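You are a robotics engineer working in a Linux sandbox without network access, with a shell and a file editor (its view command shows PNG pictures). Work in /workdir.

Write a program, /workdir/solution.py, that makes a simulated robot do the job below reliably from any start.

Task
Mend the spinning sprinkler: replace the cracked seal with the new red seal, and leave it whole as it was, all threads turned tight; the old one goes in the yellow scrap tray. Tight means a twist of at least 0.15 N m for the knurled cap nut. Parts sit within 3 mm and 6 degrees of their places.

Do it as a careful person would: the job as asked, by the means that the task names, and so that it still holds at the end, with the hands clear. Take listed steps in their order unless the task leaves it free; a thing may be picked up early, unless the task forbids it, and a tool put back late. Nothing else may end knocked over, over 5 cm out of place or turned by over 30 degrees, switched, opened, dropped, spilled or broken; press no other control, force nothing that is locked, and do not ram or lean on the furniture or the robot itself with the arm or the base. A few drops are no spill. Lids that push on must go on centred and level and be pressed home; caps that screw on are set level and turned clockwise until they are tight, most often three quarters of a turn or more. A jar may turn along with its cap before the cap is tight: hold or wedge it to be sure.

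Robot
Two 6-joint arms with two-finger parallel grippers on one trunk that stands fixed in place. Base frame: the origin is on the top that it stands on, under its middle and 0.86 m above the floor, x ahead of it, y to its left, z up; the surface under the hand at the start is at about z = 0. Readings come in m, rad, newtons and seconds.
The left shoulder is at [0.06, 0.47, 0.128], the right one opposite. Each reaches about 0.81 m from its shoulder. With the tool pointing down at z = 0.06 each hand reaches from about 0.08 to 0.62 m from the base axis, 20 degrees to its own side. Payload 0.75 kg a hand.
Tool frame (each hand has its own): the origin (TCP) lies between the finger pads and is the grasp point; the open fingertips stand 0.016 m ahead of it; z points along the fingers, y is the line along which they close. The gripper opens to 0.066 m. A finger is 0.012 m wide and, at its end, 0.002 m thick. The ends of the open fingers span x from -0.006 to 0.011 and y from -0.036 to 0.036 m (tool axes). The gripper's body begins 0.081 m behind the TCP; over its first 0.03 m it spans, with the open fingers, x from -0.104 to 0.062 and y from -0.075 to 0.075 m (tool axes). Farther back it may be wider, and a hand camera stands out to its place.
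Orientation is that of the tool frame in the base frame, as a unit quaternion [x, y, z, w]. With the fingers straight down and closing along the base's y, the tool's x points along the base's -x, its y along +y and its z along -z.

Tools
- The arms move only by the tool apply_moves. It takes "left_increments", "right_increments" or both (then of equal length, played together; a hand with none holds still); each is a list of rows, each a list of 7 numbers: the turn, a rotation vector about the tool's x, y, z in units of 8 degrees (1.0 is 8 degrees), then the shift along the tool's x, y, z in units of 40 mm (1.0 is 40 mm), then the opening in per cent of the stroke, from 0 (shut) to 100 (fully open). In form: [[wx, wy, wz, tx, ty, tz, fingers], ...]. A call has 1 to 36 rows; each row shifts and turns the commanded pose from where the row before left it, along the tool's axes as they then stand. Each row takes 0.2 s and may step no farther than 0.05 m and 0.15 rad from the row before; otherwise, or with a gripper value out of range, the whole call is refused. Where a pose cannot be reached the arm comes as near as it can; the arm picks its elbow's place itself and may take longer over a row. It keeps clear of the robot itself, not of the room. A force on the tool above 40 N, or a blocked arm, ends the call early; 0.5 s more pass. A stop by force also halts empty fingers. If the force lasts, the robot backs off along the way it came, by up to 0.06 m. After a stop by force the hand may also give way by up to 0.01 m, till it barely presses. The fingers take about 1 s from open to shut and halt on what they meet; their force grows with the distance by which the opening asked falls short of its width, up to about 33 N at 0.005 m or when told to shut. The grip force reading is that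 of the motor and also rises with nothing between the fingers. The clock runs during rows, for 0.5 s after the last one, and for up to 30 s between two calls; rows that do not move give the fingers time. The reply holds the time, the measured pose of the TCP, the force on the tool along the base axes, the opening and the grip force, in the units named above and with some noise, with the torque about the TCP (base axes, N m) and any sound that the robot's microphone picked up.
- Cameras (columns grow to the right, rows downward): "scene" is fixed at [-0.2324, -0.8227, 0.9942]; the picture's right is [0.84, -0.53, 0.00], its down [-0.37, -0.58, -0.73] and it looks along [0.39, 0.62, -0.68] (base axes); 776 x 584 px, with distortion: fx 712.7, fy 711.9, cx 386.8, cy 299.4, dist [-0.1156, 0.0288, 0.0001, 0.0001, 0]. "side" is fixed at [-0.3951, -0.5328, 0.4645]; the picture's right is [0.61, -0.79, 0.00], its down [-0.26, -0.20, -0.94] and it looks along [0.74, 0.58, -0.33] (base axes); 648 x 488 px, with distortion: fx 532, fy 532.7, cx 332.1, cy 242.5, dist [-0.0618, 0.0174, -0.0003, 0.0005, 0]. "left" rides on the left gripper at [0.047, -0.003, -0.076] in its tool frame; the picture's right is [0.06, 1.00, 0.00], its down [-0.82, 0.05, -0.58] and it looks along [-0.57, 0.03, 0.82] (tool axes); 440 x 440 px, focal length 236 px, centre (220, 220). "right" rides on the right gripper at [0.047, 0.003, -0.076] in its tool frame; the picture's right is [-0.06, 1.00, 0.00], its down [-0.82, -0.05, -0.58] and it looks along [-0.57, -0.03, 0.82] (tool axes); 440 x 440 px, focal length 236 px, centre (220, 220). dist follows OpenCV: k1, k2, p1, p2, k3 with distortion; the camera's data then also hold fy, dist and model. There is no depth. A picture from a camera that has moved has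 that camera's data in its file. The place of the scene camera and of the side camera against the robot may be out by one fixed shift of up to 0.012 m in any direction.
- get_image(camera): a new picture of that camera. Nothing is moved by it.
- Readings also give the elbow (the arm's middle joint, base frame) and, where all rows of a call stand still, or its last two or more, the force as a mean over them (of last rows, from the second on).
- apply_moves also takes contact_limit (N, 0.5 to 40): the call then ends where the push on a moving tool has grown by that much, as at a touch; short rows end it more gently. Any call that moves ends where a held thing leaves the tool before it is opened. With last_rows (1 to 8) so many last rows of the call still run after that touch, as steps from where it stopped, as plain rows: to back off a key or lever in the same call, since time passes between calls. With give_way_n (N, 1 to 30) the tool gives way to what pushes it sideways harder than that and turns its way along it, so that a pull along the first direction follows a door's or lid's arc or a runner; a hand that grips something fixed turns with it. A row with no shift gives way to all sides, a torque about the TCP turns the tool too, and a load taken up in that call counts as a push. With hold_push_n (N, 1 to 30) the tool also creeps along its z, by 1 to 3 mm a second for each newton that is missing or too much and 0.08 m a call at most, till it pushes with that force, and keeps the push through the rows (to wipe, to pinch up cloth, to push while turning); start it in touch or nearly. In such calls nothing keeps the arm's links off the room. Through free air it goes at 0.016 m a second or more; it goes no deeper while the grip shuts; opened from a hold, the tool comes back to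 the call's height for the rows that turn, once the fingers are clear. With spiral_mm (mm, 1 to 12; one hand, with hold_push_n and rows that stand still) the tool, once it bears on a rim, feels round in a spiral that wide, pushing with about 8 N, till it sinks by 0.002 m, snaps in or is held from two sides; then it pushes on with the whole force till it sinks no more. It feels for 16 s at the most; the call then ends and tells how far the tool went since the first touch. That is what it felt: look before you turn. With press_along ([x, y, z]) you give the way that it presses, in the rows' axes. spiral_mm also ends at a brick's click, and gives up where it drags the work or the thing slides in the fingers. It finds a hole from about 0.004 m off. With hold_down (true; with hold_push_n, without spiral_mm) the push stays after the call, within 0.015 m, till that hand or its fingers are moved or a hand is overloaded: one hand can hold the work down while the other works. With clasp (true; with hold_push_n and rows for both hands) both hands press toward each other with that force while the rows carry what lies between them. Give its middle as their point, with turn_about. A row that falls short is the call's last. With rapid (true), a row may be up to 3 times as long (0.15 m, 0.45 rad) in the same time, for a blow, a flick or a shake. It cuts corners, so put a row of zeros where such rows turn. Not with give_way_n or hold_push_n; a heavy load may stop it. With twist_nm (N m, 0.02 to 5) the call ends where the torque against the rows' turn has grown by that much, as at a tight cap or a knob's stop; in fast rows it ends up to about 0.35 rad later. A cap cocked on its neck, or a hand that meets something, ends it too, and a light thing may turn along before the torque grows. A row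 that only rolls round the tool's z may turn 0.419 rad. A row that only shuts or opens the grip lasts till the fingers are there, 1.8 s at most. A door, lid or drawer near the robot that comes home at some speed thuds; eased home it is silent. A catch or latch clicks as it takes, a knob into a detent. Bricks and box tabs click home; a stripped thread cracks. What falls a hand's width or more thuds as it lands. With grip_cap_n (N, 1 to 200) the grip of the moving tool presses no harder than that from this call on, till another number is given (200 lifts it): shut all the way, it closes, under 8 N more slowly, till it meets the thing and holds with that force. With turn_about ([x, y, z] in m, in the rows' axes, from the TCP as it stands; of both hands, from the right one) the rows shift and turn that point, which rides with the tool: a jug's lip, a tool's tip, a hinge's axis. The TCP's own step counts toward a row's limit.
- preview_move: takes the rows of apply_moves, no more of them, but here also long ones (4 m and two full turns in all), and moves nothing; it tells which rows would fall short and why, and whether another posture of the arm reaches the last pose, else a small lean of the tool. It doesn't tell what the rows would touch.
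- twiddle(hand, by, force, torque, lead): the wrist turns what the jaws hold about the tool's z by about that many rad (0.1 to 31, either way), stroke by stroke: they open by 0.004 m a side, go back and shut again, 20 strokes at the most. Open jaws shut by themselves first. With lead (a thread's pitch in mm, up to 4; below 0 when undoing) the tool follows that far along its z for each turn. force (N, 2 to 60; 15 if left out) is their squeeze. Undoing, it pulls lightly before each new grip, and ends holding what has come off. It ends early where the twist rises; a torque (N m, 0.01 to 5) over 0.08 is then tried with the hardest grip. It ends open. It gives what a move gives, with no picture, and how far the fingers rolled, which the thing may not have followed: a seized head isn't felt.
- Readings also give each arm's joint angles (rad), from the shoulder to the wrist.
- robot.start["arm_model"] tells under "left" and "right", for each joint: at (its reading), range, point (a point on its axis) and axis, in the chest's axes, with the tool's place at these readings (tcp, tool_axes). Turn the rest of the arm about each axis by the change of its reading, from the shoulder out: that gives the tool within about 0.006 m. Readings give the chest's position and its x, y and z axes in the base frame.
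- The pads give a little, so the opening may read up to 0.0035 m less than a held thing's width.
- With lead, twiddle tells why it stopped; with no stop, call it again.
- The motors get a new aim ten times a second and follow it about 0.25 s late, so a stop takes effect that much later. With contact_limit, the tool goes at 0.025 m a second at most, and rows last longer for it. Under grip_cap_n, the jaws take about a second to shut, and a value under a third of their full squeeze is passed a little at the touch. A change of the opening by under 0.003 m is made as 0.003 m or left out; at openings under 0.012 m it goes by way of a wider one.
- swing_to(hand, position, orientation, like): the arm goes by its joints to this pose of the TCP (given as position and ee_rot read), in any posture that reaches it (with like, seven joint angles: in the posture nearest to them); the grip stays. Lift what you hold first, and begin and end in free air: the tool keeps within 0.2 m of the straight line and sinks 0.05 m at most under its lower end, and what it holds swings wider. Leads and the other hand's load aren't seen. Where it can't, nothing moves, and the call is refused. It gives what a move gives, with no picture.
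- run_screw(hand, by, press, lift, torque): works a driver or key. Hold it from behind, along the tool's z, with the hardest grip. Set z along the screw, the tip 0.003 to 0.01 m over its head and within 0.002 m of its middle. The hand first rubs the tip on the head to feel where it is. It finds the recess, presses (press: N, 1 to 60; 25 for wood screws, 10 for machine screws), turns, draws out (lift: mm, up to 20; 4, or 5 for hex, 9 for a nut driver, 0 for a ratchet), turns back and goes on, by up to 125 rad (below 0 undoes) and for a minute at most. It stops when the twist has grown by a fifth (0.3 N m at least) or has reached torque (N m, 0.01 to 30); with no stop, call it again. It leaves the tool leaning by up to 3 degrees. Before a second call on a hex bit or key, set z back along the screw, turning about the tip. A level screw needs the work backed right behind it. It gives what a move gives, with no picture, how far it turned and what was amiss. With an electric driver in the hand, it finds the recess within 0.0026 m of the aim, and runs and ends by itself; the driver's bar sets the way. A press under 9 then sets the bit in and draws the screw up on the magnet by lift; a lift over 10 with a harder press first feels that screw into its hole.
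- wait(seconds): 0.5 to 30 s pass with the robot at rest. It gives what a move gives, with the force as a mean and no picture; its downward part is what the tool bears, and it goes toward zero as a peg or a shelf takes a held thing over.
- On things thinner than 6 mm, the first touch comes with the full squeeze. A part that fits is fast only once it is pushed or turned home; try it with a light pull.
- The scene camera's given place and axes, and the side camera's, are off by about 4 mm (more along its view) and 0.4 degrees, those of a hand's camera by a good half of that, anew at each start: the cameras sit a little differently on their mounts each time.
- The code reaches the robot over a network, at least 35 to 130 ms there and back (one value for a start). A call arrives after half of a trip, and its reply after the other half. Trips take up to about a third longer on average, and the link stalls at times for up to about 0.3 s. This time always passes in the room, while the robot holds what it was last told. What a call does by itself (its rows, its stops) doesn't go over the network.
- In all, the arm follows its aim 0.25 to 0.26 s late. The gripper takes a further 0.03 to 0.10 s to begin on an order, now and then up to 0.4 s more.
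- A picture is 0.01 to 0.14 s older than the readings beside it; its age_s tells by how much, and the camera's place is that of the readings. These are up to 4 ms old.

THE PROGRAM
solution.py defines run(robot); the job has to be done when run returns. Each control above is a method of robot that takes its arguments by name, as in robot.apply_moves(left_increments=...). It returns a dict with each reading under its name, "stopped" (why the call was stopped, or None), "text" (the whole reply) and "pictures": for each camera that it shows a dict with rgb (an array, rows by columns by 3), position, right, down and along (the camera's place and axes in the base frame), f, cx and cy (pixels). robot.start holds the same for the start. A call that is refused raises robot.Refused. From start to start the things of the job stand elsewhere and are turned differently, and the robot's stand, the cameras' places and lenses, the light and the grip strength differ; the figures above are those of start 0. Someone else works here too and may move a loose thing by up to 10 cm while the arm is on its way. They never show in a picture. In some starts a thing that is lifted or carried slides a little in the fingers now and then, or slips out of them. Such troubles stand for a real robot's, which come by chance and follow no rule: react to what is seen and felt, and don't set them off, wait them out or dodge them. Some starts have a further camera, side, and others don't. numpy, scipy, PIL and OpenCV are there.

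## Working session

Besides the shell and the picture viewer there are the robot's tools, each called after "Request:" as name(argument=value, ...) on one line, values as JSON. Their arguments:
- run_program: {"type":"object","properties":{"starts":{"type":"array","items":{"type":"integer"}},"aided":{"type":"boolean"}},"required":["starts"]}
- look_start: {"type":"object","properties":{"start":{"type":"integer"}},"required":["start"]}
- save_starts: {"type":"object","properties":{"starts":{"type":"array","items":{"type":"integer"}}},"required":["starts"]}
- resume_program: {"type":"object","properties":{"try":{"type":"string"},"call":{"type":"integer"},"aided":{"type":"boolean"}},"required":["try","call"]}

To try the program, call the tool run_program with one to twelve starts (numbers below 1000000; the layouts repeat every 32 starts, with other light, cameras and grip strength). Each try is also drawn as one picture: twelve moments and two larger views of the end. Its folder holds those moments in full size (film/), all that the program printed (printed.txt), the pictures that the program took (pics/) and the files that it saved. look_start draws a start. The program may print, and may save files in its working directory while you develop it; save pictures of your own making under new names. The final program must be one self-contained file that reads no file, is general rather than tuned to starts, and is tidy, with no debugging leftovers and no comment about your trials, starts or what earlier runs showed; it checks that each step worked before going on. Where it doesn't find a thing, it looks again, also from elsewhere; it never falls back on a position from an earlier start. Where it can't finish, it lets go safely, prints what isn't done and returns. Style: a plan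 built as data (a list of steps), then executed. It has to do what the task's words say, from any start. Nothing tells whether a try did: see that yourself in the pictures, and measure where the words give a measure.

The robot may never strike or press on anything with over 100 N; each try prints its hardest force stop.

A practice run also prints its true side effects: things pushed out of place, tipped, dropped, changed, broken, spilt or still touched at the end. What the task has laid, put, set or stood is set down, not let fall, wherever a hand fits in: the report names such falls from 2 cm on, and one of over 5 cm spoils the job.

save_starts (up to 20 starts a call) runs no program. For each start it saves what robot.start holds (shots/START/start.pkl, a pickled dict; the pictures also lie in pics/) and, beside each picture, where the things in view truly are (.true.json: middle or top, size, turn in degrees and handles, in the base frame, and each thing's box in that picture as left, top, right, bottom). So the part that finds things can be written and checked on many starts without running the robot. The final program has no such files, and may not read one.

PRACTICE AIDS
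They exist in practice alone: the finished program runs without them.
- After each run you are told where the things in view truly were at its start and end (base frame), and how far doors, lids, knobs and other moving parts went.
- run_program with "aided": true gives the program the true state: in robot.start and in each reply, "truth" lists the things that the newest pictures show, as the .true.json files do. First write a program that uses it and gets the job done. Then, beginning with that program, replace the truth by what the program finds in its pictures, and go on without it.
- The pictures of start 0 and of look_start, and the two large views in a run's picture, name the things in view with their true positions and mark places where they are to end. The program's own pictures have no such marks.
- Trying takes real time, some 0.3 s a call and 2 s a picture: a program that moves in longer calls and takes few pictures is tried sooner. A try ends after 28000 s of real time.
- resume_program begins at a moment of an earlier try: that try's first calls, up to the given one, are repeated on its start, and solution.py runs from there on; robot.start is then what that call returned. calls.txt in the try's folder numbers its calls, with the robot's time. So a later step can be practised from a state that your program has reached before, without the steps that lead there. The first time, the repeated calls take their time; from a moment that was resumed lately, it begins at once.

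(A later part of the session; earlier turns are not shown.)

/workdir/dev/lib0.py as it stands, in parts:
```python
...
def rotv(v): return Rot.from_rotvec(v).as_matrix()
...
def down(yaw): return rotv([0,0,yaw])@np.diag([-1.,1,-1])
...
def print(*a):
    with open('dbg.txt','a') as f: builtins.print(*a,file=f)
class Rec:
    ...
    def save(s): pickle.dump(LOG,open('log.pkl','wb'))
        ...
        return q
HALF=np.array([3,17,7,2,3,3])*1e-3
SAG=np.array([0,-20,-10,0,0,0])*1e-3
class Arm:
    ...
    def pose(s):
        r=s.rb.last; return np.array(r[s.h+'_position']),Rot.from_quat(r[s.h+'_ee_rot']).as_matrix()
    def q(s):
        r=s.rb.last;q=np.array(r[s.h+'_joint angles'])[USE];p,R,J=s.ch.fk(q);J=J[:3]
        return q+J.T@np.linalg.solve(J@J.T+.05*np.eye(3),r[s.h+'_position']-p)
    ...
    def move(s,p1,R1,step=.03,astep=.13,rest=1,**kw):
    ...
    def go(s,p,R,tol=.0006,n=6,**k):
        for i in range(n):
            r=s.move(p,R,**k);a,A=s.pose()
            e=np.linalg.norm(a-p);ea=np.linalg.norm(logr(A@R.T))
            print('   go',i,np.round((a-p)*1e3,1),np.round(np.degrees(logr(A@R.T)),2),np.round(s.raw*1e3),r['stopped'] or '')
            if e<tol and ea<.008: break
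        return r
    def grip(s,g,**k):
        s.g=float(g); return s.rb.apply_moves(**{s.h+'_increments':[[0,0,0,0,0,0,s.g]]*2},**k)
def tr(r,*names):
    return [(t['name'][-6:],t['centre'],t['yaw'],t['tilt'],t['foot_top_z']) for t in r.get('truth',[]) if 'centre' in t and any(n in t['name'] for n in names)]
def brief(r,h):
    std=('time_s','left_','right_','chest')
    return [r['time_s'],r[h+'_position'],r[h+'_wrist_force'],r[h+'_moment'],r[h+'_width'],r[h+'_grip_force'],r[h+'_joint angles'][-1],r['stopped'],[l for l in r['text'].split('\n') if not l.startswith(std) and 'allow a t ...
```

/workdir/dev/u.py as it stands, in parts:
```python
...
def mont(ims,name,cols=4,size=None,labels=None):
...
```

Request:
run_program(starts=[0,1,6,11], aided=true)

```text
start 0: the program ran to its end; ended at 102 s after 110 calls; force stops 0; side effects: none; picture: runs/005_start0/film.png
truly, at the start (base frame, m): sprinkler foot middle [0.227, -0.047, 0.073], turned -63.0 degrees; red seal middle [0.211, 0.13, 0.011], turned -109.0 degrees; sprinkler rotor middle [0.214, -0.052, 0.125], turned -63.0 degrees; knurled cap nut middle [0.222, -0.05, 0.149], turned -63.0 degrees; cracked seal middle [0.222, -0.05, 0.077], turned -63.0 degrees; yellow scrap tray top [0.262, -0.247, 0.004], turned -47.0 degrees; yellow scrap tray middle [0.262, -0.247, 0.014], turned -47.0 degrees; spares dish middle [0.211, 0.13, 0.004], turned -109.0 degrees; sprinkler leaflet middle [0.606, -0.229, 0.133], turned -105.0 degrees
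truly, at the end (base frame, m): sprinkler foot middle [0.227, -0.047, 0.073], turned -63.0 degrees; red seal middle [0.211, 0.13, 0.011], turned -109.0 degrees; sprinkler rotor middle [0.214, -0.052, 0.125], turned -63.0 degrees; knurled cap nut middle [0.222, -0.05, 0.149], turned -63.0 degrees; cracked seal middle [0.222, -0.05, 0.077], turned -63.0 degrees; yellow scrap tray top [0.262, -0.247, 0.004], turned -47.0 degrees; spares dish middle [0.211, 0.13, 0.004], turned -109.0 degrees; yellow scrap tray middle [0.262, -0.247, 0.014], turned -47.0 degrees; sprinkler leaflet middle [0.606, -0.229, 0.133], turned -105.0 degrees

start 1: the program ran to its end; ended at 102 s after 110 calls; force stops 0; side effects: none; picture: runs/005_start1/film.png
truly, at the start (base frame, m): sprinkler foot middle [0.204, -0.055, 0.073], turned -91.0 degrees; red seal middle [0.104, 0.095, 0.011], turned -83.0 degrees; sprinkler rotor middle [0.191, -0.053, 0.125], turned -91.0 degrees; knurled cap nut middle [0.199, -0.055, 0.149], turned -91.0 degrees; cracked seal middle [0.199, -0.055, 0.077], turned -91.0 degrees; yellow scrap tray top [0.204, -0.224, 0.004], turned -59.0 degrees; yellow scrap tray middle [0.204, -0.224, 0.014], turned -59.0 degrees; sprinkler leaflet middle [0.469, -0.332, 0.133], turned -75.0 degrees
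truly, at the end (base frame, m): sprinkler foot middle [0.204, -0.055, 0.073], turned -91.0 degrees; red seal middle [0.104, 0.095, 0.011], turned -83.0 degrees; sprinkler rotor middle [0.191, -0.053, 0.125], turned -91.0 degrees; knurled cap nut middle [0.199, -0.055, 0.149], turned -91.0 degrees; cracked seal middle [0.199, -0.055, 0.077], turned -91.0 degrees; yellow scrap tray top [0.204, -0.224, 0.004], turned -59.0 degrees; spares dish middle [0.104, 0.095, 0.004], turned -83.0 degrees; yellow scrap tray middle [0.204, -0.224, 0.014], turned -59.0 degrees; sprinkler leaflet middle [0.469, -0.332, 0.133], turned -75.0 degrees

start 6: the program ran to its end; ended at 102 s after 110 calls; force stops 0; side effects: none; picture: runs/005_start6/film.png
truly, at the start (base frame, m): sprinkler foot middle [0.175, -0.053, 0.073], turned -74.0 degrees; red seal middle [0.228, 0.131, 0.011], turned -90.0 degrees; sprinkler rotor middle [0.162, -0.056, 0.125], turned -74.0 degrees; knurled cap nut middle [0.17, -0.055, 0.149], turned -74.0 degrees; cracked seal middle [0.17, -0.055, 0.077], turned -74.0 degrees; yellow scrap tray top [0.175, -0.267, 0.004], turned -54.0 degrees; sprinkler leaflet middle [0.438, -0.153, 0.133], turned -103.0 degrees; yellow scrap tray middle [0.175, -0.267, 0.014], turned -54.0 degrees
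truly, at the end (base frame, m): sprinkler foot middle [0.175, -0.053, 0.073], turned -74.0 degrees; red seal middle [0.228, 0.131, 0.011], turned -90.0 degrees; sprinkler rotor middle [0.162, -0.056, 0.125], turned -74.0 degrees; knurled cap nut middle [0.17, -0.055, 0.149], turned -74.0 degrees; cracked seal middle [0.17, -0.055, 0.077], turned -74.0 degrees; yellow scrap tray top [0.175, -0.267, 0.004], turned -54.0 degrees; spares dish middle [0.228, 0.131, 0.004], turned -90.0 degrees; sprinkler leaflet middle [0.438, -0.153, 0.133], turned -103.0 degrees; yellow scrap tray middle [0.175, -0.267, 0.014], turned -54.0 degrees

start 11: the program ran to its end; ended at 105 s after 110 calls; force stops 0; side effects: none; picture: runs/005_start11/film.png
truly, at the start (base frame, m): sprinkler foot middle [0.179, -0.034, 0.073], turned -80.0 degrees; red seal middle [0.206, 0.159, 0.011], turned -116.0 degrees; sprinkler rotor middle [0.166, -0.035, 0.125], turned -80.0 degrees; knurled cap nut middle [0.174, -0.035, 0.149], turned -80.0 degrees; cracked seal middle [0.174, -0.035, 0.077], turned -80.0 degrees; yellow scrap tray top [0.164, -0.243, 0.004], turned -62.0 degrees; yellow scrap tray middle [0.164, -0.243, 0.014], turned -62.0 degrees; sprinkler leaflet middle [0.603, -0.248, 0.133], turned -95.0 degrees
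truly, at the end (base frame, m): sprinkler foot middle [0.179, -0.034, 0.073], turned -80.0 degrees; red seal middle [0.206, 0.159, 0.011], turned -116.0 degrees; sprinkler rotor middle [0.166, -0.035, 0.125], turned -80.0 degrees; knurled cap nut middle [0.174, -0.035, 0.149], turned -80.0 degrees; cracked seal middle [0.174, -0.035, 0.077], turned -80.0 degrees; yellow scrap tray top [0.164, -0.243, 0.004], turned -62.0 degrees; spares dish middle [0.206, 0.159, 0.004], turned -116.0 degrees; yellow scrap tray middle [0.164, -0.243, 0.014], turned -62.0 degrees
```

```bash
cd /workdir; cat >> dev/u.py <<'E'
def plot(series,size=(400,220),title='',xs=None):
    im=np.full((size[1],size[0],3),255,np.uint8);lo=min(np.min(s) for s in series);hi=max(np.max(s) for s in series)+1e-9
    cols=[(0,0,0),(255,0,0),(0,150,0),(0,0,255),(200,120,0),(200,0,200),(0,170,170),(120,120,120),(90,0,0)]
    for k,s in enumerate(series):
        x=np.linspace(5,size[0]-5,len(s));y=size[1]-5-(np.array(s)-lo)/(hi-lo)*(size[1]-25)
        cv2.polylines(im,[np.stack([x,y],1).astype(np.int32)],False,cols[k%9],1,cv2.LINE_AA)
    cv2.putText(im,f'{title} [{lo:.1f},{hi:.1f}]',(4,14),0,.45,(0,0,0),1);return im
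E
python3 - <<'E'
import sys;sys.path.insert(0,'dev')
from u import *
D=[np.load(f) for f in sorted(glob.glob('runs/*/id.npy'))]
ims=[]
for j in range(6):
  for k in range(2):
    ims.append(plot([(D[0][:,k,j]-D[0][0,k,j])*1e3]+[(d[:,k,6+j]-d[0,k,j])*1e3 for d in D],title=f'arm{k} j{j}'))
    ims.append(plot([0*D[0][:,0,0]]+[(d[:,k,j]-d[:,k,6+j])*1e3 for d in D],title=f'cmd-q'))
mont(ims,'v.png',4)
E
```

```text
(no output)
```

View /workdir/v.png

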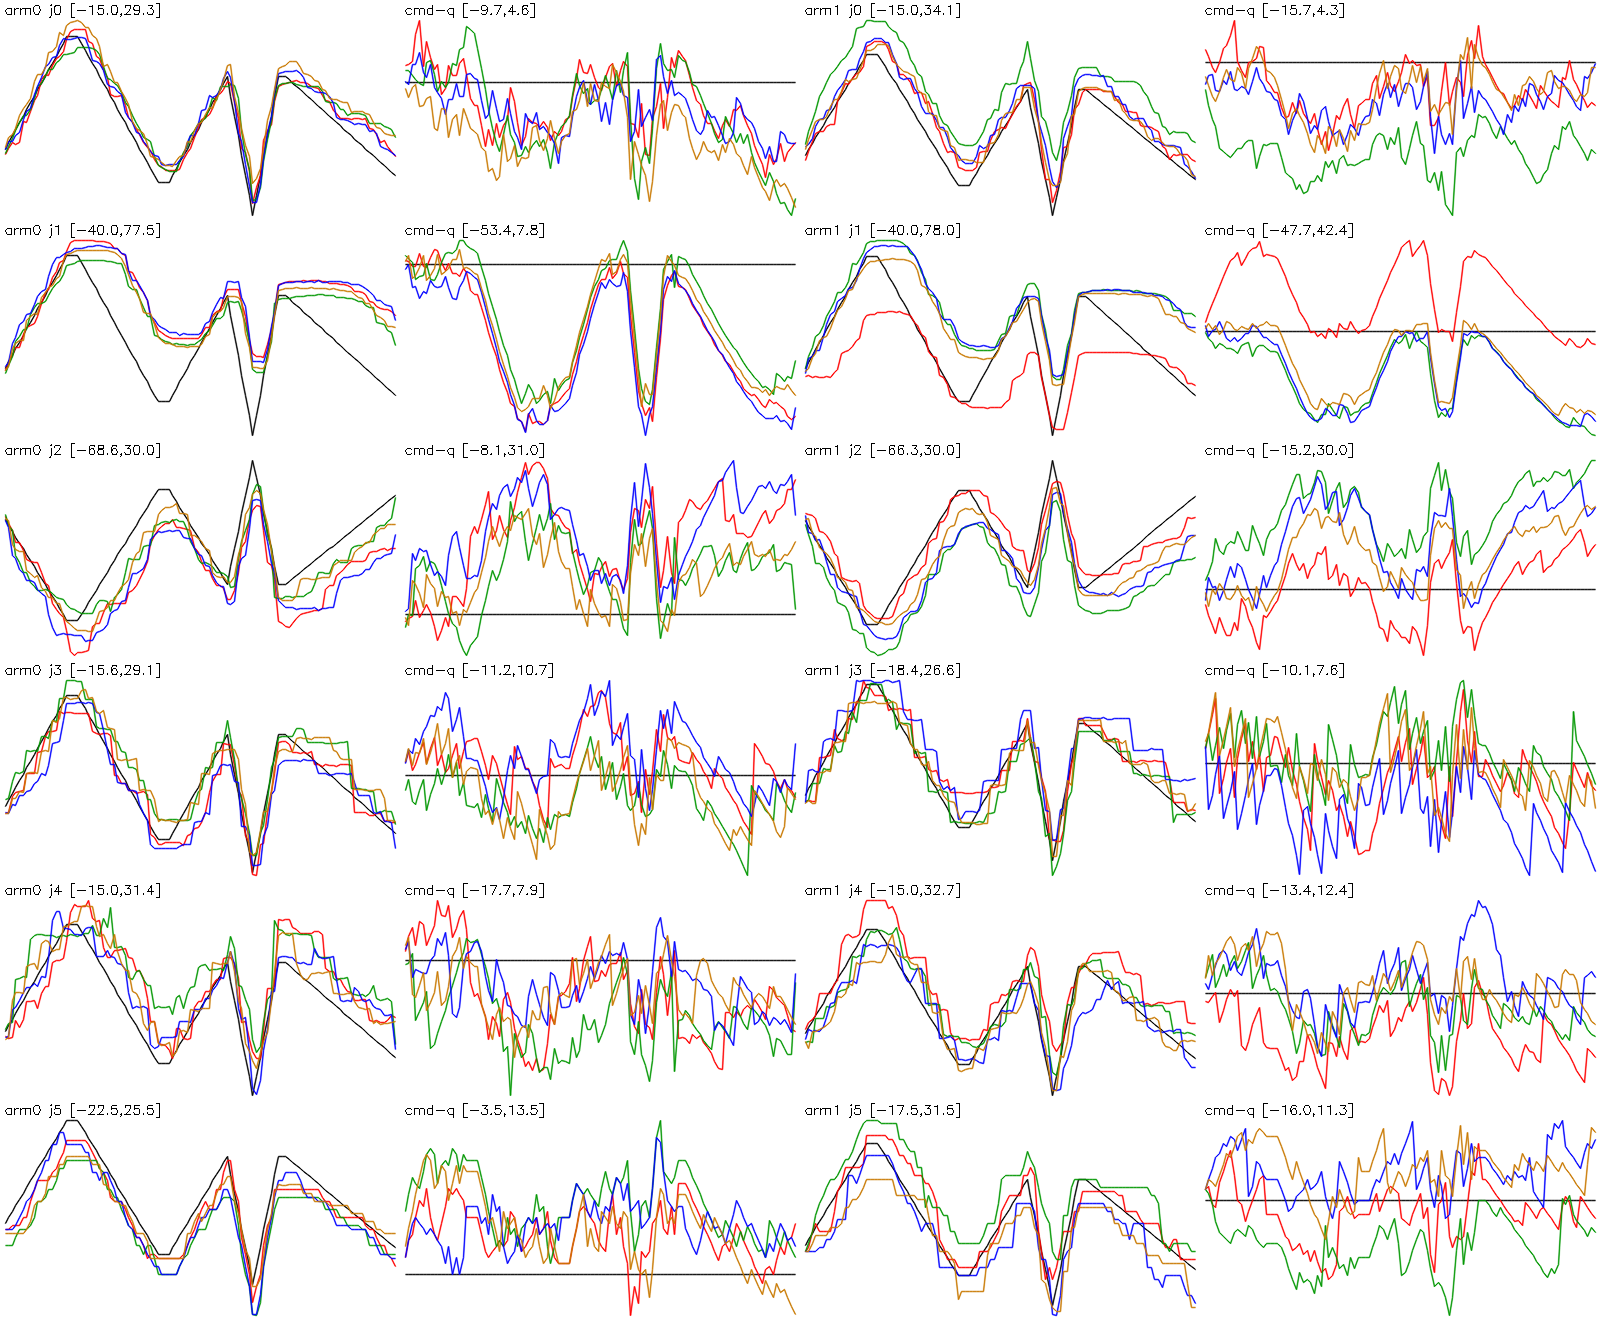

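```bash
cd /workdir && sed -i 's/HALF=np.array(\[3,17,7,2,3,3\])/HALF=np.array([2,19,7,2,2,1.5])/' dev/lib0.py && cat > dev/e.py <<'E'
def roll(A,to,dz=0,speed=.35,**k):
    d=to-A.q()[5];n=int(np.ceil(abs(d)/speed))
    return A.rb.apply_moves(**{A.h+'_increments':[[0,0,float(np.degrees(d/n)/8),0,0,dz/n/.04,A.g]]*n},**k)
def run(robot):
    rb=Rec(robot)
    model=pickle.load(open('/workdir/shots/0/start.pkl','rb'))['arm_model']
    try:
        A=Arm(rb,'right',model);A.g=0
        E=rotv(np.radians([-2.35,1,0]))
        c=np.array([.2167,-.0427,0])
        r=roll(A,-2.8);print(brief(r,'right'))
        for i in range(9):
            A.grip(65)
            r=roll(A,2.8);print('back',brief(r,'right'))
            p,R=A.pose();yaw=np.arctan2(-R[0,1],R[1,1])
            A.go(c+[0,0,.155+.0013*i],E.T@down(yaw),tol=.0015,n=3)
            A.grip(0)
            r=roll(A,-2.8);print('turn',brief(r,'right'))
            p,R=A.pose()
            r=A.move(p+[0,0,.004],R);print('pull',rb.n,brief(r,'right'))
            r=rb.get_image(camera='right');print(tr(r,'nut','rotor','foot'))
            t=tr(r,'nut')[0]
            if A.pose()[0][2]-p[2]>.003 and t[4][0]>.1365+.0015*(i+1.5)+.001: break
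        A.move(A.pose()[0]+[0,0,.03],A.pose()[1],step=.005)
        roll(A,0)
        r=rb.get_image(camera='right');print(rb.n,tr(r,'nut','rotor','foot'))
        A.move(A.pose()[0]+[0,0.03,0],A.pose()[1],step=.01)
        r=rb.get_image(camera='right');print(rb.n,tr(r,'nut','rotor','foot'))
    finally: rb.save()
E
cat dev/lib0.py dev/e.py > solution.py
```

```text
(no output)
```

Request:
resume_program(try="004_start0", call=20, aided=true)

```text
start 0: the program ran to its end; ended at 170 s after 87 calls; force stops 0; side effects: sp nut is still touched; picture: runs/006_start0/film.png
truly, at the start (base frame, m): sprinkler foot middle [0.227, -0.047, 0.073], turned -63.0 degrees; red seal middle [0.211, 0.13, 0.011], turned -109.0 degrees; sprinkler rotor middle [0.214, -0.052, 0.125], turned -63.0 degrees; knurled cap nut middle [0.222, -0.05, 0.149], turned -63.0 degrees; cracked seal middle [0.222, -0.05, 0.077], turned -63.0 degrees; yellow scrap tray top [0.262, -0.247, 0.004], turned -47.0 degrees; yellow scrap tray middle [0.262, -0.247, 0.014], turned -47.0 degrees; spares dish middle [0.211, 0.13, 0.004], turned -109.0 degrees; sprinkler leaflet middle [0.606, -0.229, 0.133], turned -105.0 degrees
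truly, at the end (base frame, m): sprinkler foot middle [0.227, -0.047, 0.073], turned -60.0 degrees; red seal middle [0.211, 0.13, 0.011], turned -109.0 degrees; sprinkler rotor middle [0.214, -0.053, 0.125], turned -60.0 degrees; knurled cap nut middle [0.223, -0.02, 0.188], turned -63.0 degrees; cracked seal middle [0.222, -0.05, 0.077], turned -60.0 degrees; yellow scrap tray top [0.262, -0.247, 0.004], turned -47.0 degrees; spares dish middle [0.211, 0.13, 0.004], turned -109.0 degrees; yellow scrap tray middle [0.262, -0.247, 0.014], turned -47.0 degrees; sprinkler leaflet middle [0.606, -0.229, 0.133], turned -105.0 degrees
```

```bash
cd /workdir; cat $(ls -d runs/* | tail -1)/dbg.txt | grep -v ' go '
```

```text
[28.2, [0.217, -0.0419, 0.1561], [3.0, 5.9, 8.7], [-0.28, 0.26, -0.03], 0.0261, 32.7, -2.786, None, []]
back [33.1, [0.2168, -0.0417, 0.1554], [-0.6, -2.9, 0.9], [0.09, 0.05, -0.01], 0.0429, 0.0, 2.784, None, []]
turn [42.2, [0.2165, -0.0425, 0.1564], [0.3, 0.0, 0.0], [0.08, 0.21, -0.05], 0.0261, 33.4, -2.791, None, []]
pull 9 [43.2, [0.2166, -0.0425, 0.1565], [-3.7, -10.0, -12.1], [0.42, -0.1, 0.0], 0.0261, 33.4, -2.796, None, []]
[('r foot', [0.227, -0.047, 0.073], -63.0, 0, [0.0, 0.146]), (' rotor', [0.214, -0.052, 0.125], -63.0, 0, [0.084, 0.167]), ('ap nut', [0.222, -0.049, 0.151], 49.0, 0, [0.138, 0.164])]
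back [48.2, [0.2175, -0.041, 0.1606], [-0.1, -0.9, -5.2], [0.29, -0.03, -0.02], 0.0429, 0.0, 2.793, None, []]
turn [57.5, [0.216, -0.0429, 0.1544], [4.2, 10.9, -0.1], [0.43, 0.1, -0.01], 0.0261, 33.0, -2.791, None, []]
pull 18 [58.9, [0.2158, -0.0432, 0.1547], [-0.1, -3.9, -15.8], [0.56, -0.08, -0.03], 0.0261, 32.7, -2.798, None, []]
[('r foot', [0.227, -0.047, 0.073], -63.0, 0, [0.0, 0.146]), (' rotor', [0.214, -0.052, 0.126], -63.0, 0, [0.084, 0.167]), ('ap nut', [0.222, -0.05, 0.152], 14.0, 0, [0.139, 0.165])]
back [64.1, [0.2147, -0.0427, 0.1602], [1.9, 6.1, -1.3], [-0.04, 0.06, 0.07], 0.0429, 0.0, 2.786, None, []]
turn [73.0, [0.217, -0.0416, 0.1599], [5.4, 13.1, 0.5], [-0.29, 0.25, -0.06], 0.0261, 32.6, -2.786, None, []]
pull 27 [74.0, [0.2169, -0.0417, 0.1599], [-1.5, -5.2, -17.9], [0.45, -0.15, -0.05], 0.0261, 33.1, -2.796, None, []]
[('r foot', [0.227, -0.047, 0.073], -63.0, 0, [0.0, 0.146]), (' rotor', [0.214, -0.052, 0.125], -63.0, 0, [0.084, 0.167]), ('ap nut', [0.222, -0.05, 0.153], -25.0, 0, [0.14, 0.166])]
back [79.0, [0.2168, -0.0415, 0.1648], [3.7, 7.7, -1.3], [-0.05, 0.06, -0.04], 0.0432, 0.1, 2.789, None, []]
turn [87.9, [0.2173, -0.0415, 0.1618], [0.8, 3.5, 0.6], [-0.24, 0.18, -0.02], 0.0264, 33.2, -2.789, None, []]
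pull 36 [88.8, [0.2158, -0.0422, 0.1629], [-5.8, -10.3, -21.7], [0.42, -0.21, -0.09], 0.0261, 33.2, -2.798, None, []]
[('r foot', [0.225, -0.047, 0.073], -62.0, 0, [0.0, 0.146]), (' rotor', [0.213, -0.053, 0.125], -62.0, 0, [0.084, 0.167]), ('ap nut', [0.22, -0.05, 0.155], -61.0, 0, [0.142, 0.168])]
back [94.1, [0.218, -0.0417, 0.1674], [-1.4, -3.6, -5.0], [0.18, -0.08, 0.03], 0.0432, 0.0, 2.791, None, []]
turn [103.4, [0.2185, -0.041, 0.1609], [1.5, 6.7, -1.1], [-0.24, 0.08, -0.03], 0.0264, 32.5, -2.782, None, []]
pull 45 [104.4, [0.2185, -0.0411, 0.161], [0.0, -2.4, -11.8], [0.48, -0.16, -0.08], 0.0264, 32.9, -2.789, None, []]
[('r foot', [0.227, -0.047, 0.073], -60.0, 0, [0.0, 0.146]), (' rotor', [0.214, -0.053, 0.125], -60.0, 0, [0.084, 0.167]), ('ap nut', [0.222, -0.05, 0.156], -102.0, 0, [0.143, 0.169])]
back [109.4, [0.2184, -0.0408, 0.1664], [2.0, 3.2, -1.9], [0.01, 0.1, -0.01], 0.0432, 0.0, 2.787, None, []]
turn [118.3, [0.2164, -0.043, 0.1631], [-4.2, -7.2, -3.3], [0.37, 0.07, -0.07], 0.027, 32.3, -2.796, None, []]
pull 54 [119.3, [0.2164, -0.043, 0.1632], [-6.1, -15.3, -17.3], [0.44, -0.14, -0.08], 0.027, 32.9, -2.803, None, []]
[('r foot', [0.227, -0.047, 0.073], -60.0, 0, [0.0, 0.146]), (' rotor', [0.214, -0.053, 0.125], -60.0, 0, [0.084, 0.167]), ('ap nut', [0.222, -0.05, 0.157], -140.0, 0, [0.144, 0.17])]
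back [124.5, [0.2177, -0.0406, 0.1686], [0.7, 6.0, -1.3], [-0.15, 0.11, 0.02], 0.0429, 0.1, 2.787, None, []]
turn [133.4, [0.2174, -0.0424, 0.1643], [1.8, 5.5, 0.5], [-0.3, 0.15, -0.02], 0.027, 33.1, -2.8, None, []]
pull 63 [134.3, [0.2174, -0.0425, 0.1671], [-0.2, -2.1, -6.8], [0.34, -0.02, 0.0], 0.027, 32.8, -2.796, None, []]
[('r foot', [0.227, -0.047, 0.073], -60.0, 0, [0.0, 0.146]), (' rotor', [0.214, -0.053, 0.125], -60.0, 0, [0.084, 0.167]), ('ap nut', [0.222, -0.05, 0.161], 179.0, 1, [0.148, 0.175])]
back [139.4, [0.2171, -0.0424, 0.1693], [0.9, 6.2, -0.4], [-0.2, 0.07, -0.03], 0.0432, 0.0, 2.789, None, []]
turn [148.0, [0.217, -0.043, 0.1655], [0.6, 3.3, -0.5], [0.29, -0.02, -0.04], 0.027, 32.6, -2.787, None, []]
pull 72 [149.0, [0.2171, -0.0434, 0.1692], [-0.7, -2.9, -8.0], [0.31, -0.04, -0.02], 0.027, 33.1, -2.794, None, []]
[('r foot', [0.227, -0.047, 0.073], -60.0, 0, [0.0, 0.146]), (' rotor', [0.214, -0.053, 0.125], -60.0, 0, [0.084, 0.167]), ('ap nut', [0.223, -0.05, 0.163], 139.0, 0, [0.15, 0.176])]
back [154.0, [0.2184, -0.0426, 0.1717], [3.6, 9.5, 1.7], [-0.29, 0.02, -0.03], 0.0432, 0.1, 2.78, None, []]
turn [162.9, [0.2176, -0.0425, 0.1713], [-1.2, -1.5, -4.1], [-0.08, 0.03, -0.02], 0.027, 32.5, -2.794, None, []]
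pull 81 [163.9, [0.2169, -0.0421, 0.173], [0.3, -0.7, -5.0], [0.03, -0.1, 0.0], 0.027, 33.4, -2.8, None, []]
[('r foot', [0.227, -0.047, 0.073], -60.0, 0, [0.0, 0.146]), (' rotor', [0.214, -0.053, 0.125], -60.0, 0, [0.084, 0.167]), ('ap nut', [0.222, -0.049, 0.163], 97.0, 1, [0.15, 0.176])]
85 [('r foot', [0.227, -0.047, 0.073], -60.0, 0, [0.0, 0.146]), (' rotor', [0.214, -0.053, 0.125], -60.0, 0, [0.084, 0.167]), ('ap nut', [0.222, -0.05, 0.193], -63.0, 1, [0.18, 0.206])]
87 [('r foot', [0.227, -0.047, 0.073], -60.0, 0, [0.0, 0.146]), (' rotor', [0.214, -0.053, 0.125], -60.0, 0, [0.084, 0.167]), ('ap nut', [0.223, -0.02, 0.188], -63.0, 1, [0.175, 0.202])]
```

```bash
cd /workdir && cat >> dev/u.py <<'E'
def last(n=1): return sorted(glob.glob('/workdir/runs/*'))[-n]
def load(d=None): return pickle.load(open((d or last())+'/log.pkl','rb'))
def shots(L):
    out=[];r=None
    for i,(n,k,a) in enumerate(L):
        if 'left_position' in a: r=a
        if n=='get_image': out.append(dict(i=i+1,cam=k['camera'],pic=a['pictures'][k['camera']],r=r,truth=a.get('truth')))
    return out
E
python3 - <<'E'
import sys;sys.path.insert(0,'dev')
from u import *
S=shots(load())
mont([S[i]['pic']['rgb'][40:300,90:350] for i in (0,5,6,-3,-2,-1)],'v.png',3,(600,600))
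E
```

```text
(no output)
```

View /workdir/v.png

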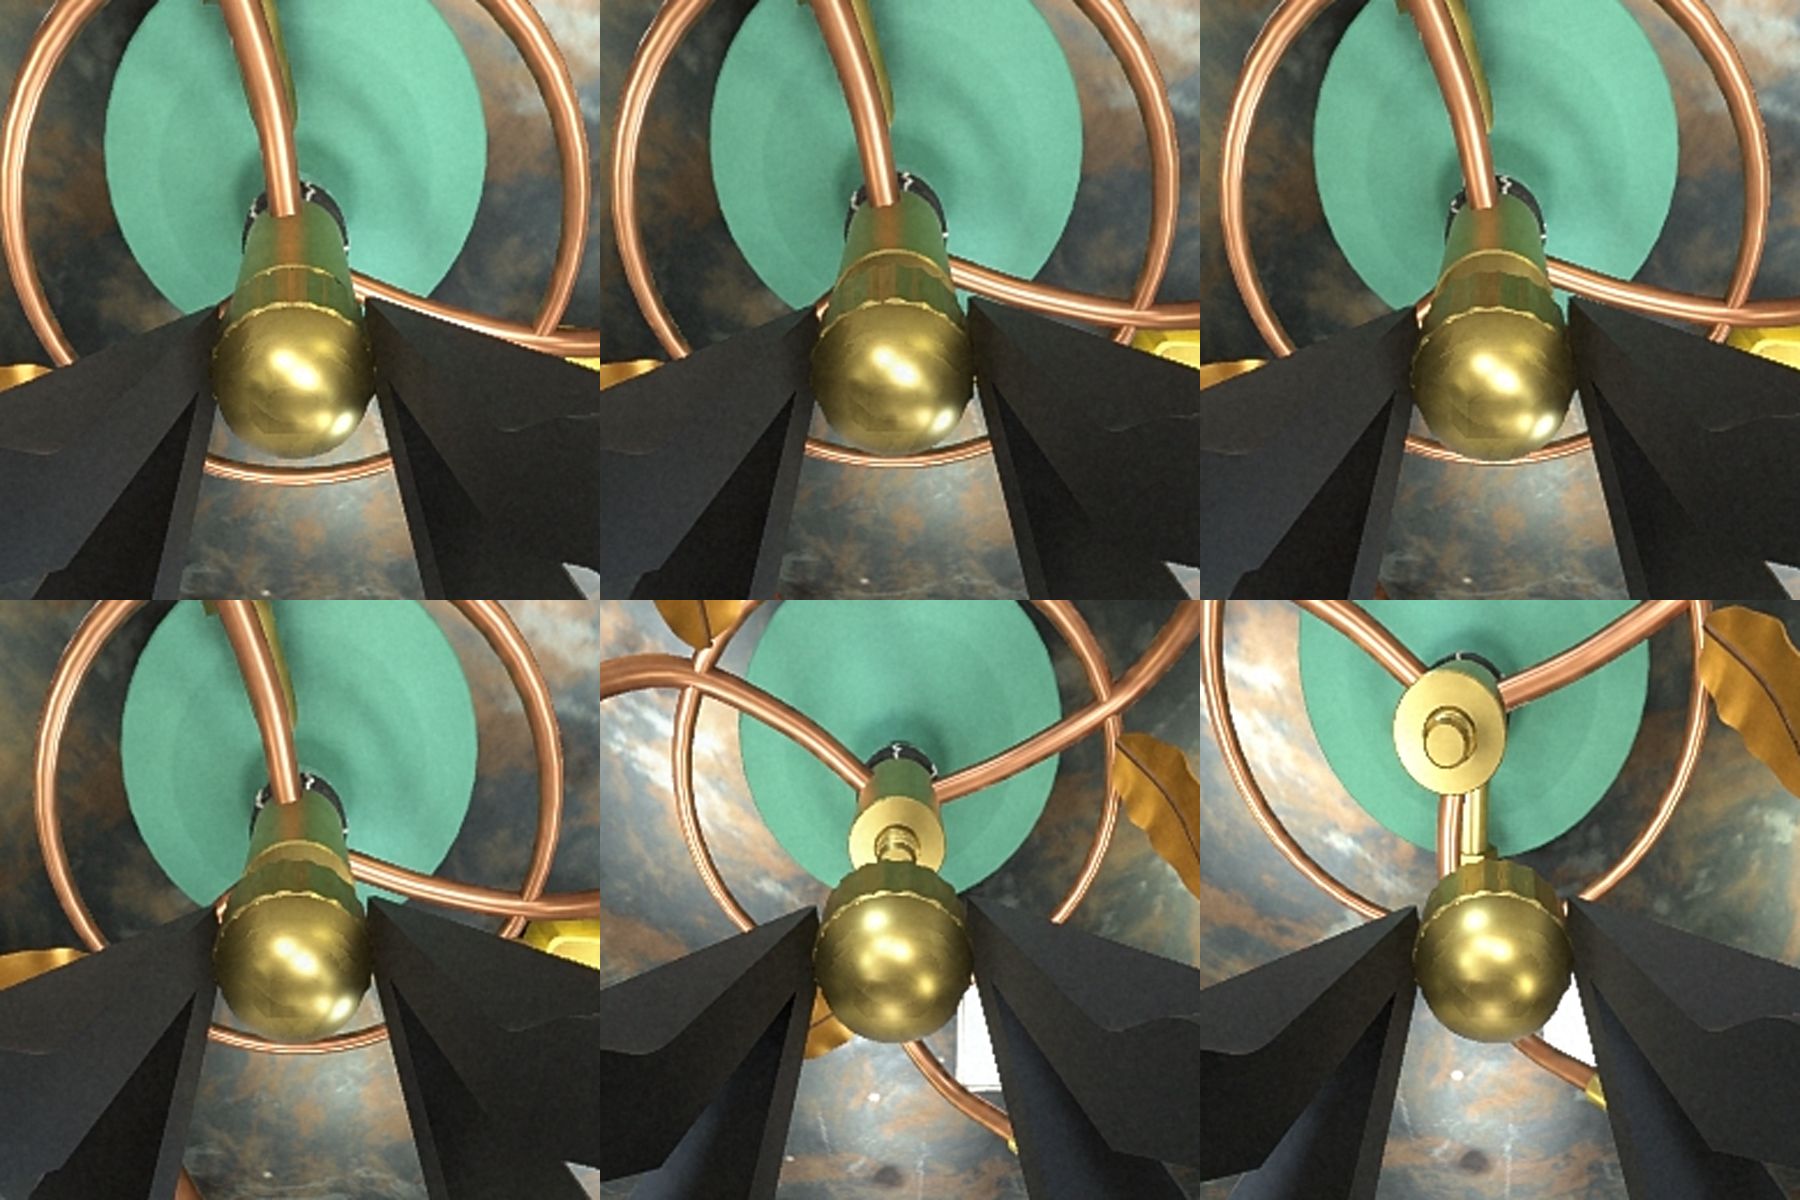

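```bash
cd /workdir && head -3 runs/006_start0/calls.txt; tail -2 runs/006_start0/calls.txt; cat > dev/e.py <<'E'
def run(robot):
    rb=Rec(robot)
    model=pickle.load(open('/workdir/shots/0/start.pkl','rb'))['arm_model']
    print('arm_model' in robot.start, list(robot.start))
    if 'left_position' not in robot.start: rb.wait(seconds=.5)
    def look(tag,*n):
        r=rb.get_image(camera='right');print(tag,rb.n,brief(rb.last,'right')[:6],tr(r,*n))
    try:
        A=Arm(rb,'right',model);A.g=0
        E=rotv(np.radians([-2.35,1,0]))
        c=np.array([.217,-.0425,0]);R=E.T@down(1.2)
        pk=np.array([.38,-.12,0])
        A.move(c+[0,0,.22],R);A.move(pk+[0,0,.22],R);A.move(pk+[0,0,.05],R);look('over','nut')
        r=A.move(pk+[0,0,.005],R,step=.003,contact_limit=4);print(brief(r,'right'));look('down','nut')
        A.grip(70);look('open','nut')
        A.move(pk+[0,0,.06],R,step=.01);look('up','nut')
        A.move(pk+[0,0,.22],R);A.move(c+[0,0,.22],R);A.go(c+[0,0,.17],R,tol=.0015,n=3);look('hub','rotor')
        A.go(c+[0,0,.128],R,tol=.001,n=4,step=.008);look('hub','rotor')
        A.grip(0);look('grip','rotor')
        for z in (.135,.15,.17,.19,.21,.24):
            r=A.move(c+[0,0,z],R,step=.004);look('lift','rotor','foot','cracked')
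        pr=np.array([.08,-.2,0])
        A.move(pr+[0,0,.24],R);look('over','rotor')
        A.move(pr+[0,0,.08],R);look('over','rotor')
        r=A.move(pr+[0,0,.03],R,step=.003,contact_limit=4);print(brief(r,'right'));look('down','rotor')
        A.grip(70);look('open','rotor')
        A.move(pr+[0,0,.1],R,step=.01);look('up','rotor')
        A.move(pr+[0,0,.22],R);look('up','rotor');A.move(c+[0,0,.22],R);look('spindle','crack');A.go(c+[0,0,.17],R,tol=.0015,n=3);look('spindle','crack')
        A.go(c+[0,0,.12],R,tol=.002,n=2,step=.008);look('spindle','crack')
        A.go(c+[0,0,.085],R,tol=.001,n=4,step=.008);look('spindle','crack')
        A.grip(0);look('grip','crack')
        for z in (.09,.1,.12,.14,.16,.19):
            r=A.move(c+[0,0,z],R,step=.004);look('lift','foot','cracked')
        rb.get_image(camera='side')
    finally: rb.save()
E
cat dev/lib0.py dev/e.py > solution.py
```

```text
1 2.8 s apply_moves
2 6.0 s apply_moves
3 7.0 s apply_moves
106 170.2 s apply_moves
107 170.2 s get_image
```

Request:
resume_program(try="006_start0", call=106, aided=true)

```text
start 0: the program ran to its end; ended at 252 s after 73 calls; force stops 0; side effects: sp worn is still touched; picture: runs/007_start0/film.png
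truly, at the start (base frame, m): sprinkler foot middle [0.227, -0.047, 0.073], turned -63.0 degrees; red seal middle [0.211, 0.13, 0.011], turned -109.0 degrees; sprinkler rotor middle [0.214, -0.052, 0.125], turned -63.0 degrees; knurled cap nut middle [0.222, -0.05, 0.149], turned -63.0 degrees; cracked seal middle [0.222, -0.05, 0.077], turned -63.0 degrees; yellow scrap tray top [0.262, -0.247, 0.004], turned -47.0 degrees; yellow scrap tray middle [0.262, -0.247, 0.014], turned -47.0 degrees; spares dish middle [0.211, 0.13, 0.004], turned -109.0 degrees; sprinkler leaflet middle [0.606, -0.229, 0.133], turned -105.0 degrees
truly, at the end (base frame, m): sprinkler foot middle [0.227, -0.047, 0.073], turned -60.0 degrees; red seal middle [0.211, 0.13, 0.011], turned -109.0 degrees; sprinkler rotor middle [0.082, -0.209, 0.041], turned -60.0 degrees; knurled cap nut middle [0.378, -0.127, 0.013], turned -69.0 degrees; cracked seal middle [0.224, -0.046, 0.19], turned -60.0 degrees; yellow scrap tray top [0.262, -0.247, 0.004], turned -47.0 degrees; spares dish middle [0.211, 0.13, 0.004], turned -109.0 degrees; yellow scrap tray middle [0.262, -0.247, 0.014], turned -47.0 degrees; sprinkler leaflet middle [0.606, -0.229, 0.133], turned -105.0 degrees
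```

```bash
cd /workdir; cat $(ls -d runs/* | tail -1)/dbg.txt | grep -v ' go ' | cut -c1-300
```

```text
True ['stopped', 'text', 'time_s', 'left_position', 'left_ee_rot', 'left_wrist_force', 'left_moment', 'left_width', 'left_grip_force', 'left_joint angles', 'left_elbow', 'right_position', 'right_ee_rot', 'right_wrist_force', 'right_moment', 'right_width', 'right_grip_force', 'right_joint angles', 'r
over 4 [176.3, [0.3823, -0.1205, 0.0499], [0.6, 0.4, 2.1], [-0.27, 0.15, 0.02], 0.0264, 33.3] [('ap nut', [0.385, -0.126, 0.04], -68.0, 1, [0.027, 0.053])]
[179.1, [0.3763, -0.1215, 0.0237], [-7.1, -7.7, -2.2], [0.17, -0.28, 0.03], 0.0264, 33.0, -0.386, "stopped in row 11 (right hand): the force on the tool changed by as much as was asked; the commanded pose now lies on the row's line, as far along as the tool got", ["stopped in row 11 (right hand): th
down 6 [179.1, [0.3763, -0.1215, 0.0237], [-7.1, -7.7, -2.2], [0.17, -0.28, 0.03], 0.0264, 33.0] [('ap nut', [0.379, -0.127, 0.014], -69.0, 1, [0.001, 0.027])]
open 8 [180.4, [0.3753, -0.1216, 0.0236], [-5.8, -6.3, -1.0], [0.19, -0.26, 0.03], 0.0464, 0.0] [('ap nut', [0.378, -0.127, 0.013], -69.0, 0, [0.0, 0.026])]
up 10 [182.4, [0.3832, -0.1167, 0.0664], [-1.1, 0.5, -6.3], [0.31, -0.2, -0.02], 0.0464, 0.2] [('ap nut', [0.378, -0.127, 0.013], -69.0, 0, [0.0, 0.026])]
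hub 15 [190.0, [0.2171, -0.0422, 0.1699], [0.7, 0.4, 4.5], [-0.35, 0.06, 0.03], 0.0464, 0.1] [(' rotor', [0.214, -0.053, 0.125], -60.0, 0, [0.084, 0.167])]
hub 20 [195.8, [0.2165, -0.0437, 0.1272], [-3.3, -12.1, -3.3], [0.3, -0.09, -0.01], 0.0464, 0.1] [(' rotor', [0.214, -0.053, 0.125], -60.0, 0, [0.084, 0.167])]
grip 22 [197.2, [0.2163, -0.0435, 0.1273], [-2.2, -6.6, 1.1], [-0.07, -0.05, -0.01], 0.0255, 33.0] [(' rotor', [0.214, -0.053, 0.125], -60.0, 0, [0.084, 0.167])]
lift 24 [198.8, [0.2164, -0.0435, 0.1329], [-2.5, -4.5, -10.1], [0.39, -0.06, 0.01], 0.0255, 33.1] [('r foot', [0.227, -0.047, 0.073], -60.0, 0, [0.0, 0.146]), (' rotor', [0.214, -0.052, 0.131], -60.0, 0, [0.089, 0.172]), ('d seal', [0.222, -0.05, 0.077], -60.0, 0, [0.07, 0.084])]
lift 26 [200.7, [0.2163, -0.0433, 0.145], [-0.5, -1.8, -10.6], [0.24, -0.18, -0.01], 0.0255, 32.7] [('r foot', [0.227, -0.047, 0.073], -60.0, 0, [0.0, 0.146]), (' rotor', [0.214, -0.052, 0.143], -60.0, 0, [0.101, 0.185]), ('d seal', [0.222, -0.05, 0.077], -60.0, 0, [0.07, 0.084])]
lift 28 [202.9, [0.2165, -0.0433, 0.1702], [-0.9, 1.7, -9.8], [0.1, -0.07, -0.04], 0.0255, 33.1] [('r foot', [0.227, -0.047, 0.073], -60.0, 0, [0.0, 0.146]), (' rotor', [0.215, -0.052, 0.168], -60.0, 0, [0.126, 0.21]), ('d seal', [0.222, -0.05, 0.077], -60.0, 0, [0.07, 0.084])]
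lift 30 [204.8, [0.2181, -0.0424, 0.194], [0.5, 1.2, -10.4], [0.31, -0.13, -0.02], 0.0255, 33.1] [('r foot', [0.227, -0.047, 0.073], -60.0, 0, [0.0, 0.146]), (' rotor', [0.216, -0.051, 0.192], -60.0, 0, [0.15, 0.233]), ('d seal', [0.222, -0.05, 0.077], -60.0, 0, [0.07, 0.084])]
lift 32 [206.6, [0.2181, -0.0418, 0.2153], [-5.0, -13.2, -10.3], [0.31, -0.17, 0.02], 0.0255, 32.9] [('r foot', [0.227, -0.047, 0.073], -60.0, 0, [0.0, 0.146]), (' rotor', [0.216, -0.051, 0.213], -60.0, 0, [0.171, 0.255]), ('d seal', [0.222, -0.05, 0.077], -60.0, 0, [0.07, 0.084])]
lift 34 [208.9, [0.2175, -0.0406, 0.2429], [-4.7, -14.2, -10.3], [0.38, -0.03, 0.04], 0.0255, 32.6] [('r foot', [0.227, -0.047, 0.073], -60.0, 0, [0.0, 0.146]), (' rotor', [0.216, -0.049, 0.24], -60.0, 0, [0.199, 0.282]), ('d seal', [0.222, -0.05, 0.077], -60.0, 0, [0.07, 0.084])]
over 36 [211.7, [0.0806, -0.2025, 0.247], [1.5, 10.0, 2.0], [0.32, -0.11, 0.03], 0.0255, 32.4] [(' rotor', [0.081, -0.211, 0.245], -61.0, 1, [0.202, 0.287])]
over 38 [214.2, [0.0766, -0.1991, 0.0822], [1.4, 0.2, 2.7], [-0.32, 0.12, -0.04], 0.0255, 33.5] [(' rotor', [0.077, -0.208, 0.08], -60.0, 1, [0.037, 0.123])]
[218.0, [0.081, -0.2, 0.0435], [-0.3, 2.2, -2.2], [0.45, 0.11, -0.01], 0.0255, 33.4, 0.318, "stopped in row 16 (right hand): the force on the tool changed by as much as was asked; the commanded pose now lies on the row's line, as far along as the tool got", ["stopped in row 16 (right hand): the forc
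down 40 [218.0, [0.081, -0.2, 0.0435], [-0.3, 2.2, -2.2], [0.45, 0.11, -0.01], 0.0255, 33.4] [(' rotor', [0.081, -0.209, 0.042], -60.0, 1, [-0.001, 0.084])]
open 42 [219.4, [0.081, -0.2016, 0.0434], [-0.5, -3.7, -1.0], [0.33, 0.01, -0.02], 0.0464, 0.1] [(' rotor', [0.082, -0.209, 0.041], -60.0, 0, [0.0, 0.083])]
up 44 [221.9, [0.08, -0.198, 0.1073], [-0.7, 1.0, -7.4], [0.34, -0.09, 0.01], 0.0464, 0.1] [(' rotor', [0.082, -0.209, 0.041], -60.0, 0, [0.0, 0.083])]
up 46 [223.9, [0.0792, -0.2018, 0.2287], [-0.8, 1.0, -6.5], [0.32, -0.11, 0.05], 0.0464, 0.2] [(' rotor', [0.082, -0.209, 0.041], -60.0, 0, [0.0, 0.083])]
spindle 48 [226.8, [0.2184, -0.0423, 0.2212], [-4.7, -13.6, -6.5], [0.27, -0.11, 0.01], 0.0464, 0.1] [('d seal', [0.222, -0.05, 0.077], -60.0, 0, [0.07, 0.084])]
spindle 52 [231.2, [0.2163, -0.0418, 0.1715], [3.2, 8.9, 0.1], [-0.31, 0.04, -0.02], 0.0464, 0.0] [('d seal', [0.222, -0.05, 0.077], -60.0, 0, [0.07, 0.084])]
spindle 54 [233.8, [0.2168, -0.0431, 0.12], [0.9, 1.4, 4.5], [-0.3, 0.1, 0.03], 0.0464, 0.2] [('d seal', [0.222, -0.05, 0.077], -60.0, 0, [0.07, 0.084])]
spindle 58 [238.4, [0.2166, -0.0428, 0.0846], [3.6, 12.2, -1.6], [0.05, -0.02, 0.0], 0.0464, 0.1] [('d seal', [0.222, -0.05, 0.077], -60.0, 0, [0.07, 0.084])]
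grip 60 [239.9, [0.2163, -0.0439, 0.0849], [2.6, 5.9, -0.1], [0.35, -0.11, -0.02], 0.0267, 33.0] [('d seal', [0.222, -0.05, 0.077], -60.0, 0, [0.07, 0.084])]
lift 62 [241.5, [0.2167, -0.0433, 0.0872], [-0.2, 0.1, -7.6], [0.25, -0.01, -0.02], 0.0267, 33.4] [('r foot', [0.227, -0.047, 0.073], -60.0, 0, [0.0, 0.146]), ('d seal', [0.222, -0.049, 0.079], -60.0, 0, [0.072, 0.086])]
lift 64 [243.2, [0.2167, -0.0431, 0.0959], [-0.7, -4.7, -10.0], [0.36, -0.08, 0.0], 0.0267, 33.1] [('r foot', [0.227, -0.047, 0.073], -60.0, 0, [0.0, 0.146]), ('d seal', [0.222, -0.049, 0.088], -60.0, 1, [0.081, 0.095])]
lift 66 [245.4, [0.2164, -0.0431, 0.1217], [-0.8, -3.9, -10.8], [0.28, -0.03, 0.0], 0.0278, 32.9] [('r foot', [0.227, -0.047, 0.073], -60.0, 0, [0.0, 0.146]), ('d seal', [0.222, -0.049, 0.114], -60.0, 0, [0.107, 0.121])]
lift 68 [247.2, [0.2166, -0.0433, 0.1419], [-1.8, -2.7, -10.3], [0.24, -0.19, 0.06], 0.0278, 33.0] [('r foot', [0.227, -0.047, 0.073], -60.0, 0, [0.0, 0.146]), ('d seal', [0.222, -0.049, 0.134], -60.0, 1, [0.127, 0.142])]
lift 70 [249.1, [0.2178, -0.0402, 0.17], [0.6, 1.0, -7.0], [0.32, -0.1, 0.01], 0.0278, 33.1] [('r foot', [0.227, -0.047, 0.073], -60.0, 0, [0.0, 0.146]), ('d seal', [0.224, -0.046, 0.162], -60.0, 2, [0.154, 0.17])]
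lift 72 [251.5, [0.2179, -0.0401, 0.198], [-4.2, -12.6, -5.5], [0.31, -0.05, -0.04], 0.0278, 32.8] [('r foot', [0.227, -0.047, 0.073], -60.0, 0, [0.0, 0.146]), ('d seal', [0.224, -0.046, 0.19], -60.0, 1, [0.183, 0.198])]
```

```bash
cd /workdir && python3 - <<'E'
import sys;sys.path.insert(0,'dev')
from u import *
S={s['i']:s for s in shots(load())}
ids=(6,10,15,22,32,34,44,46,48,52,60,72)
mont([S[i]['pic']['rgb'][:330,20:420] for i in ids],'v.png',4,(500,412),ids)
E
```

```text
(no output)
```

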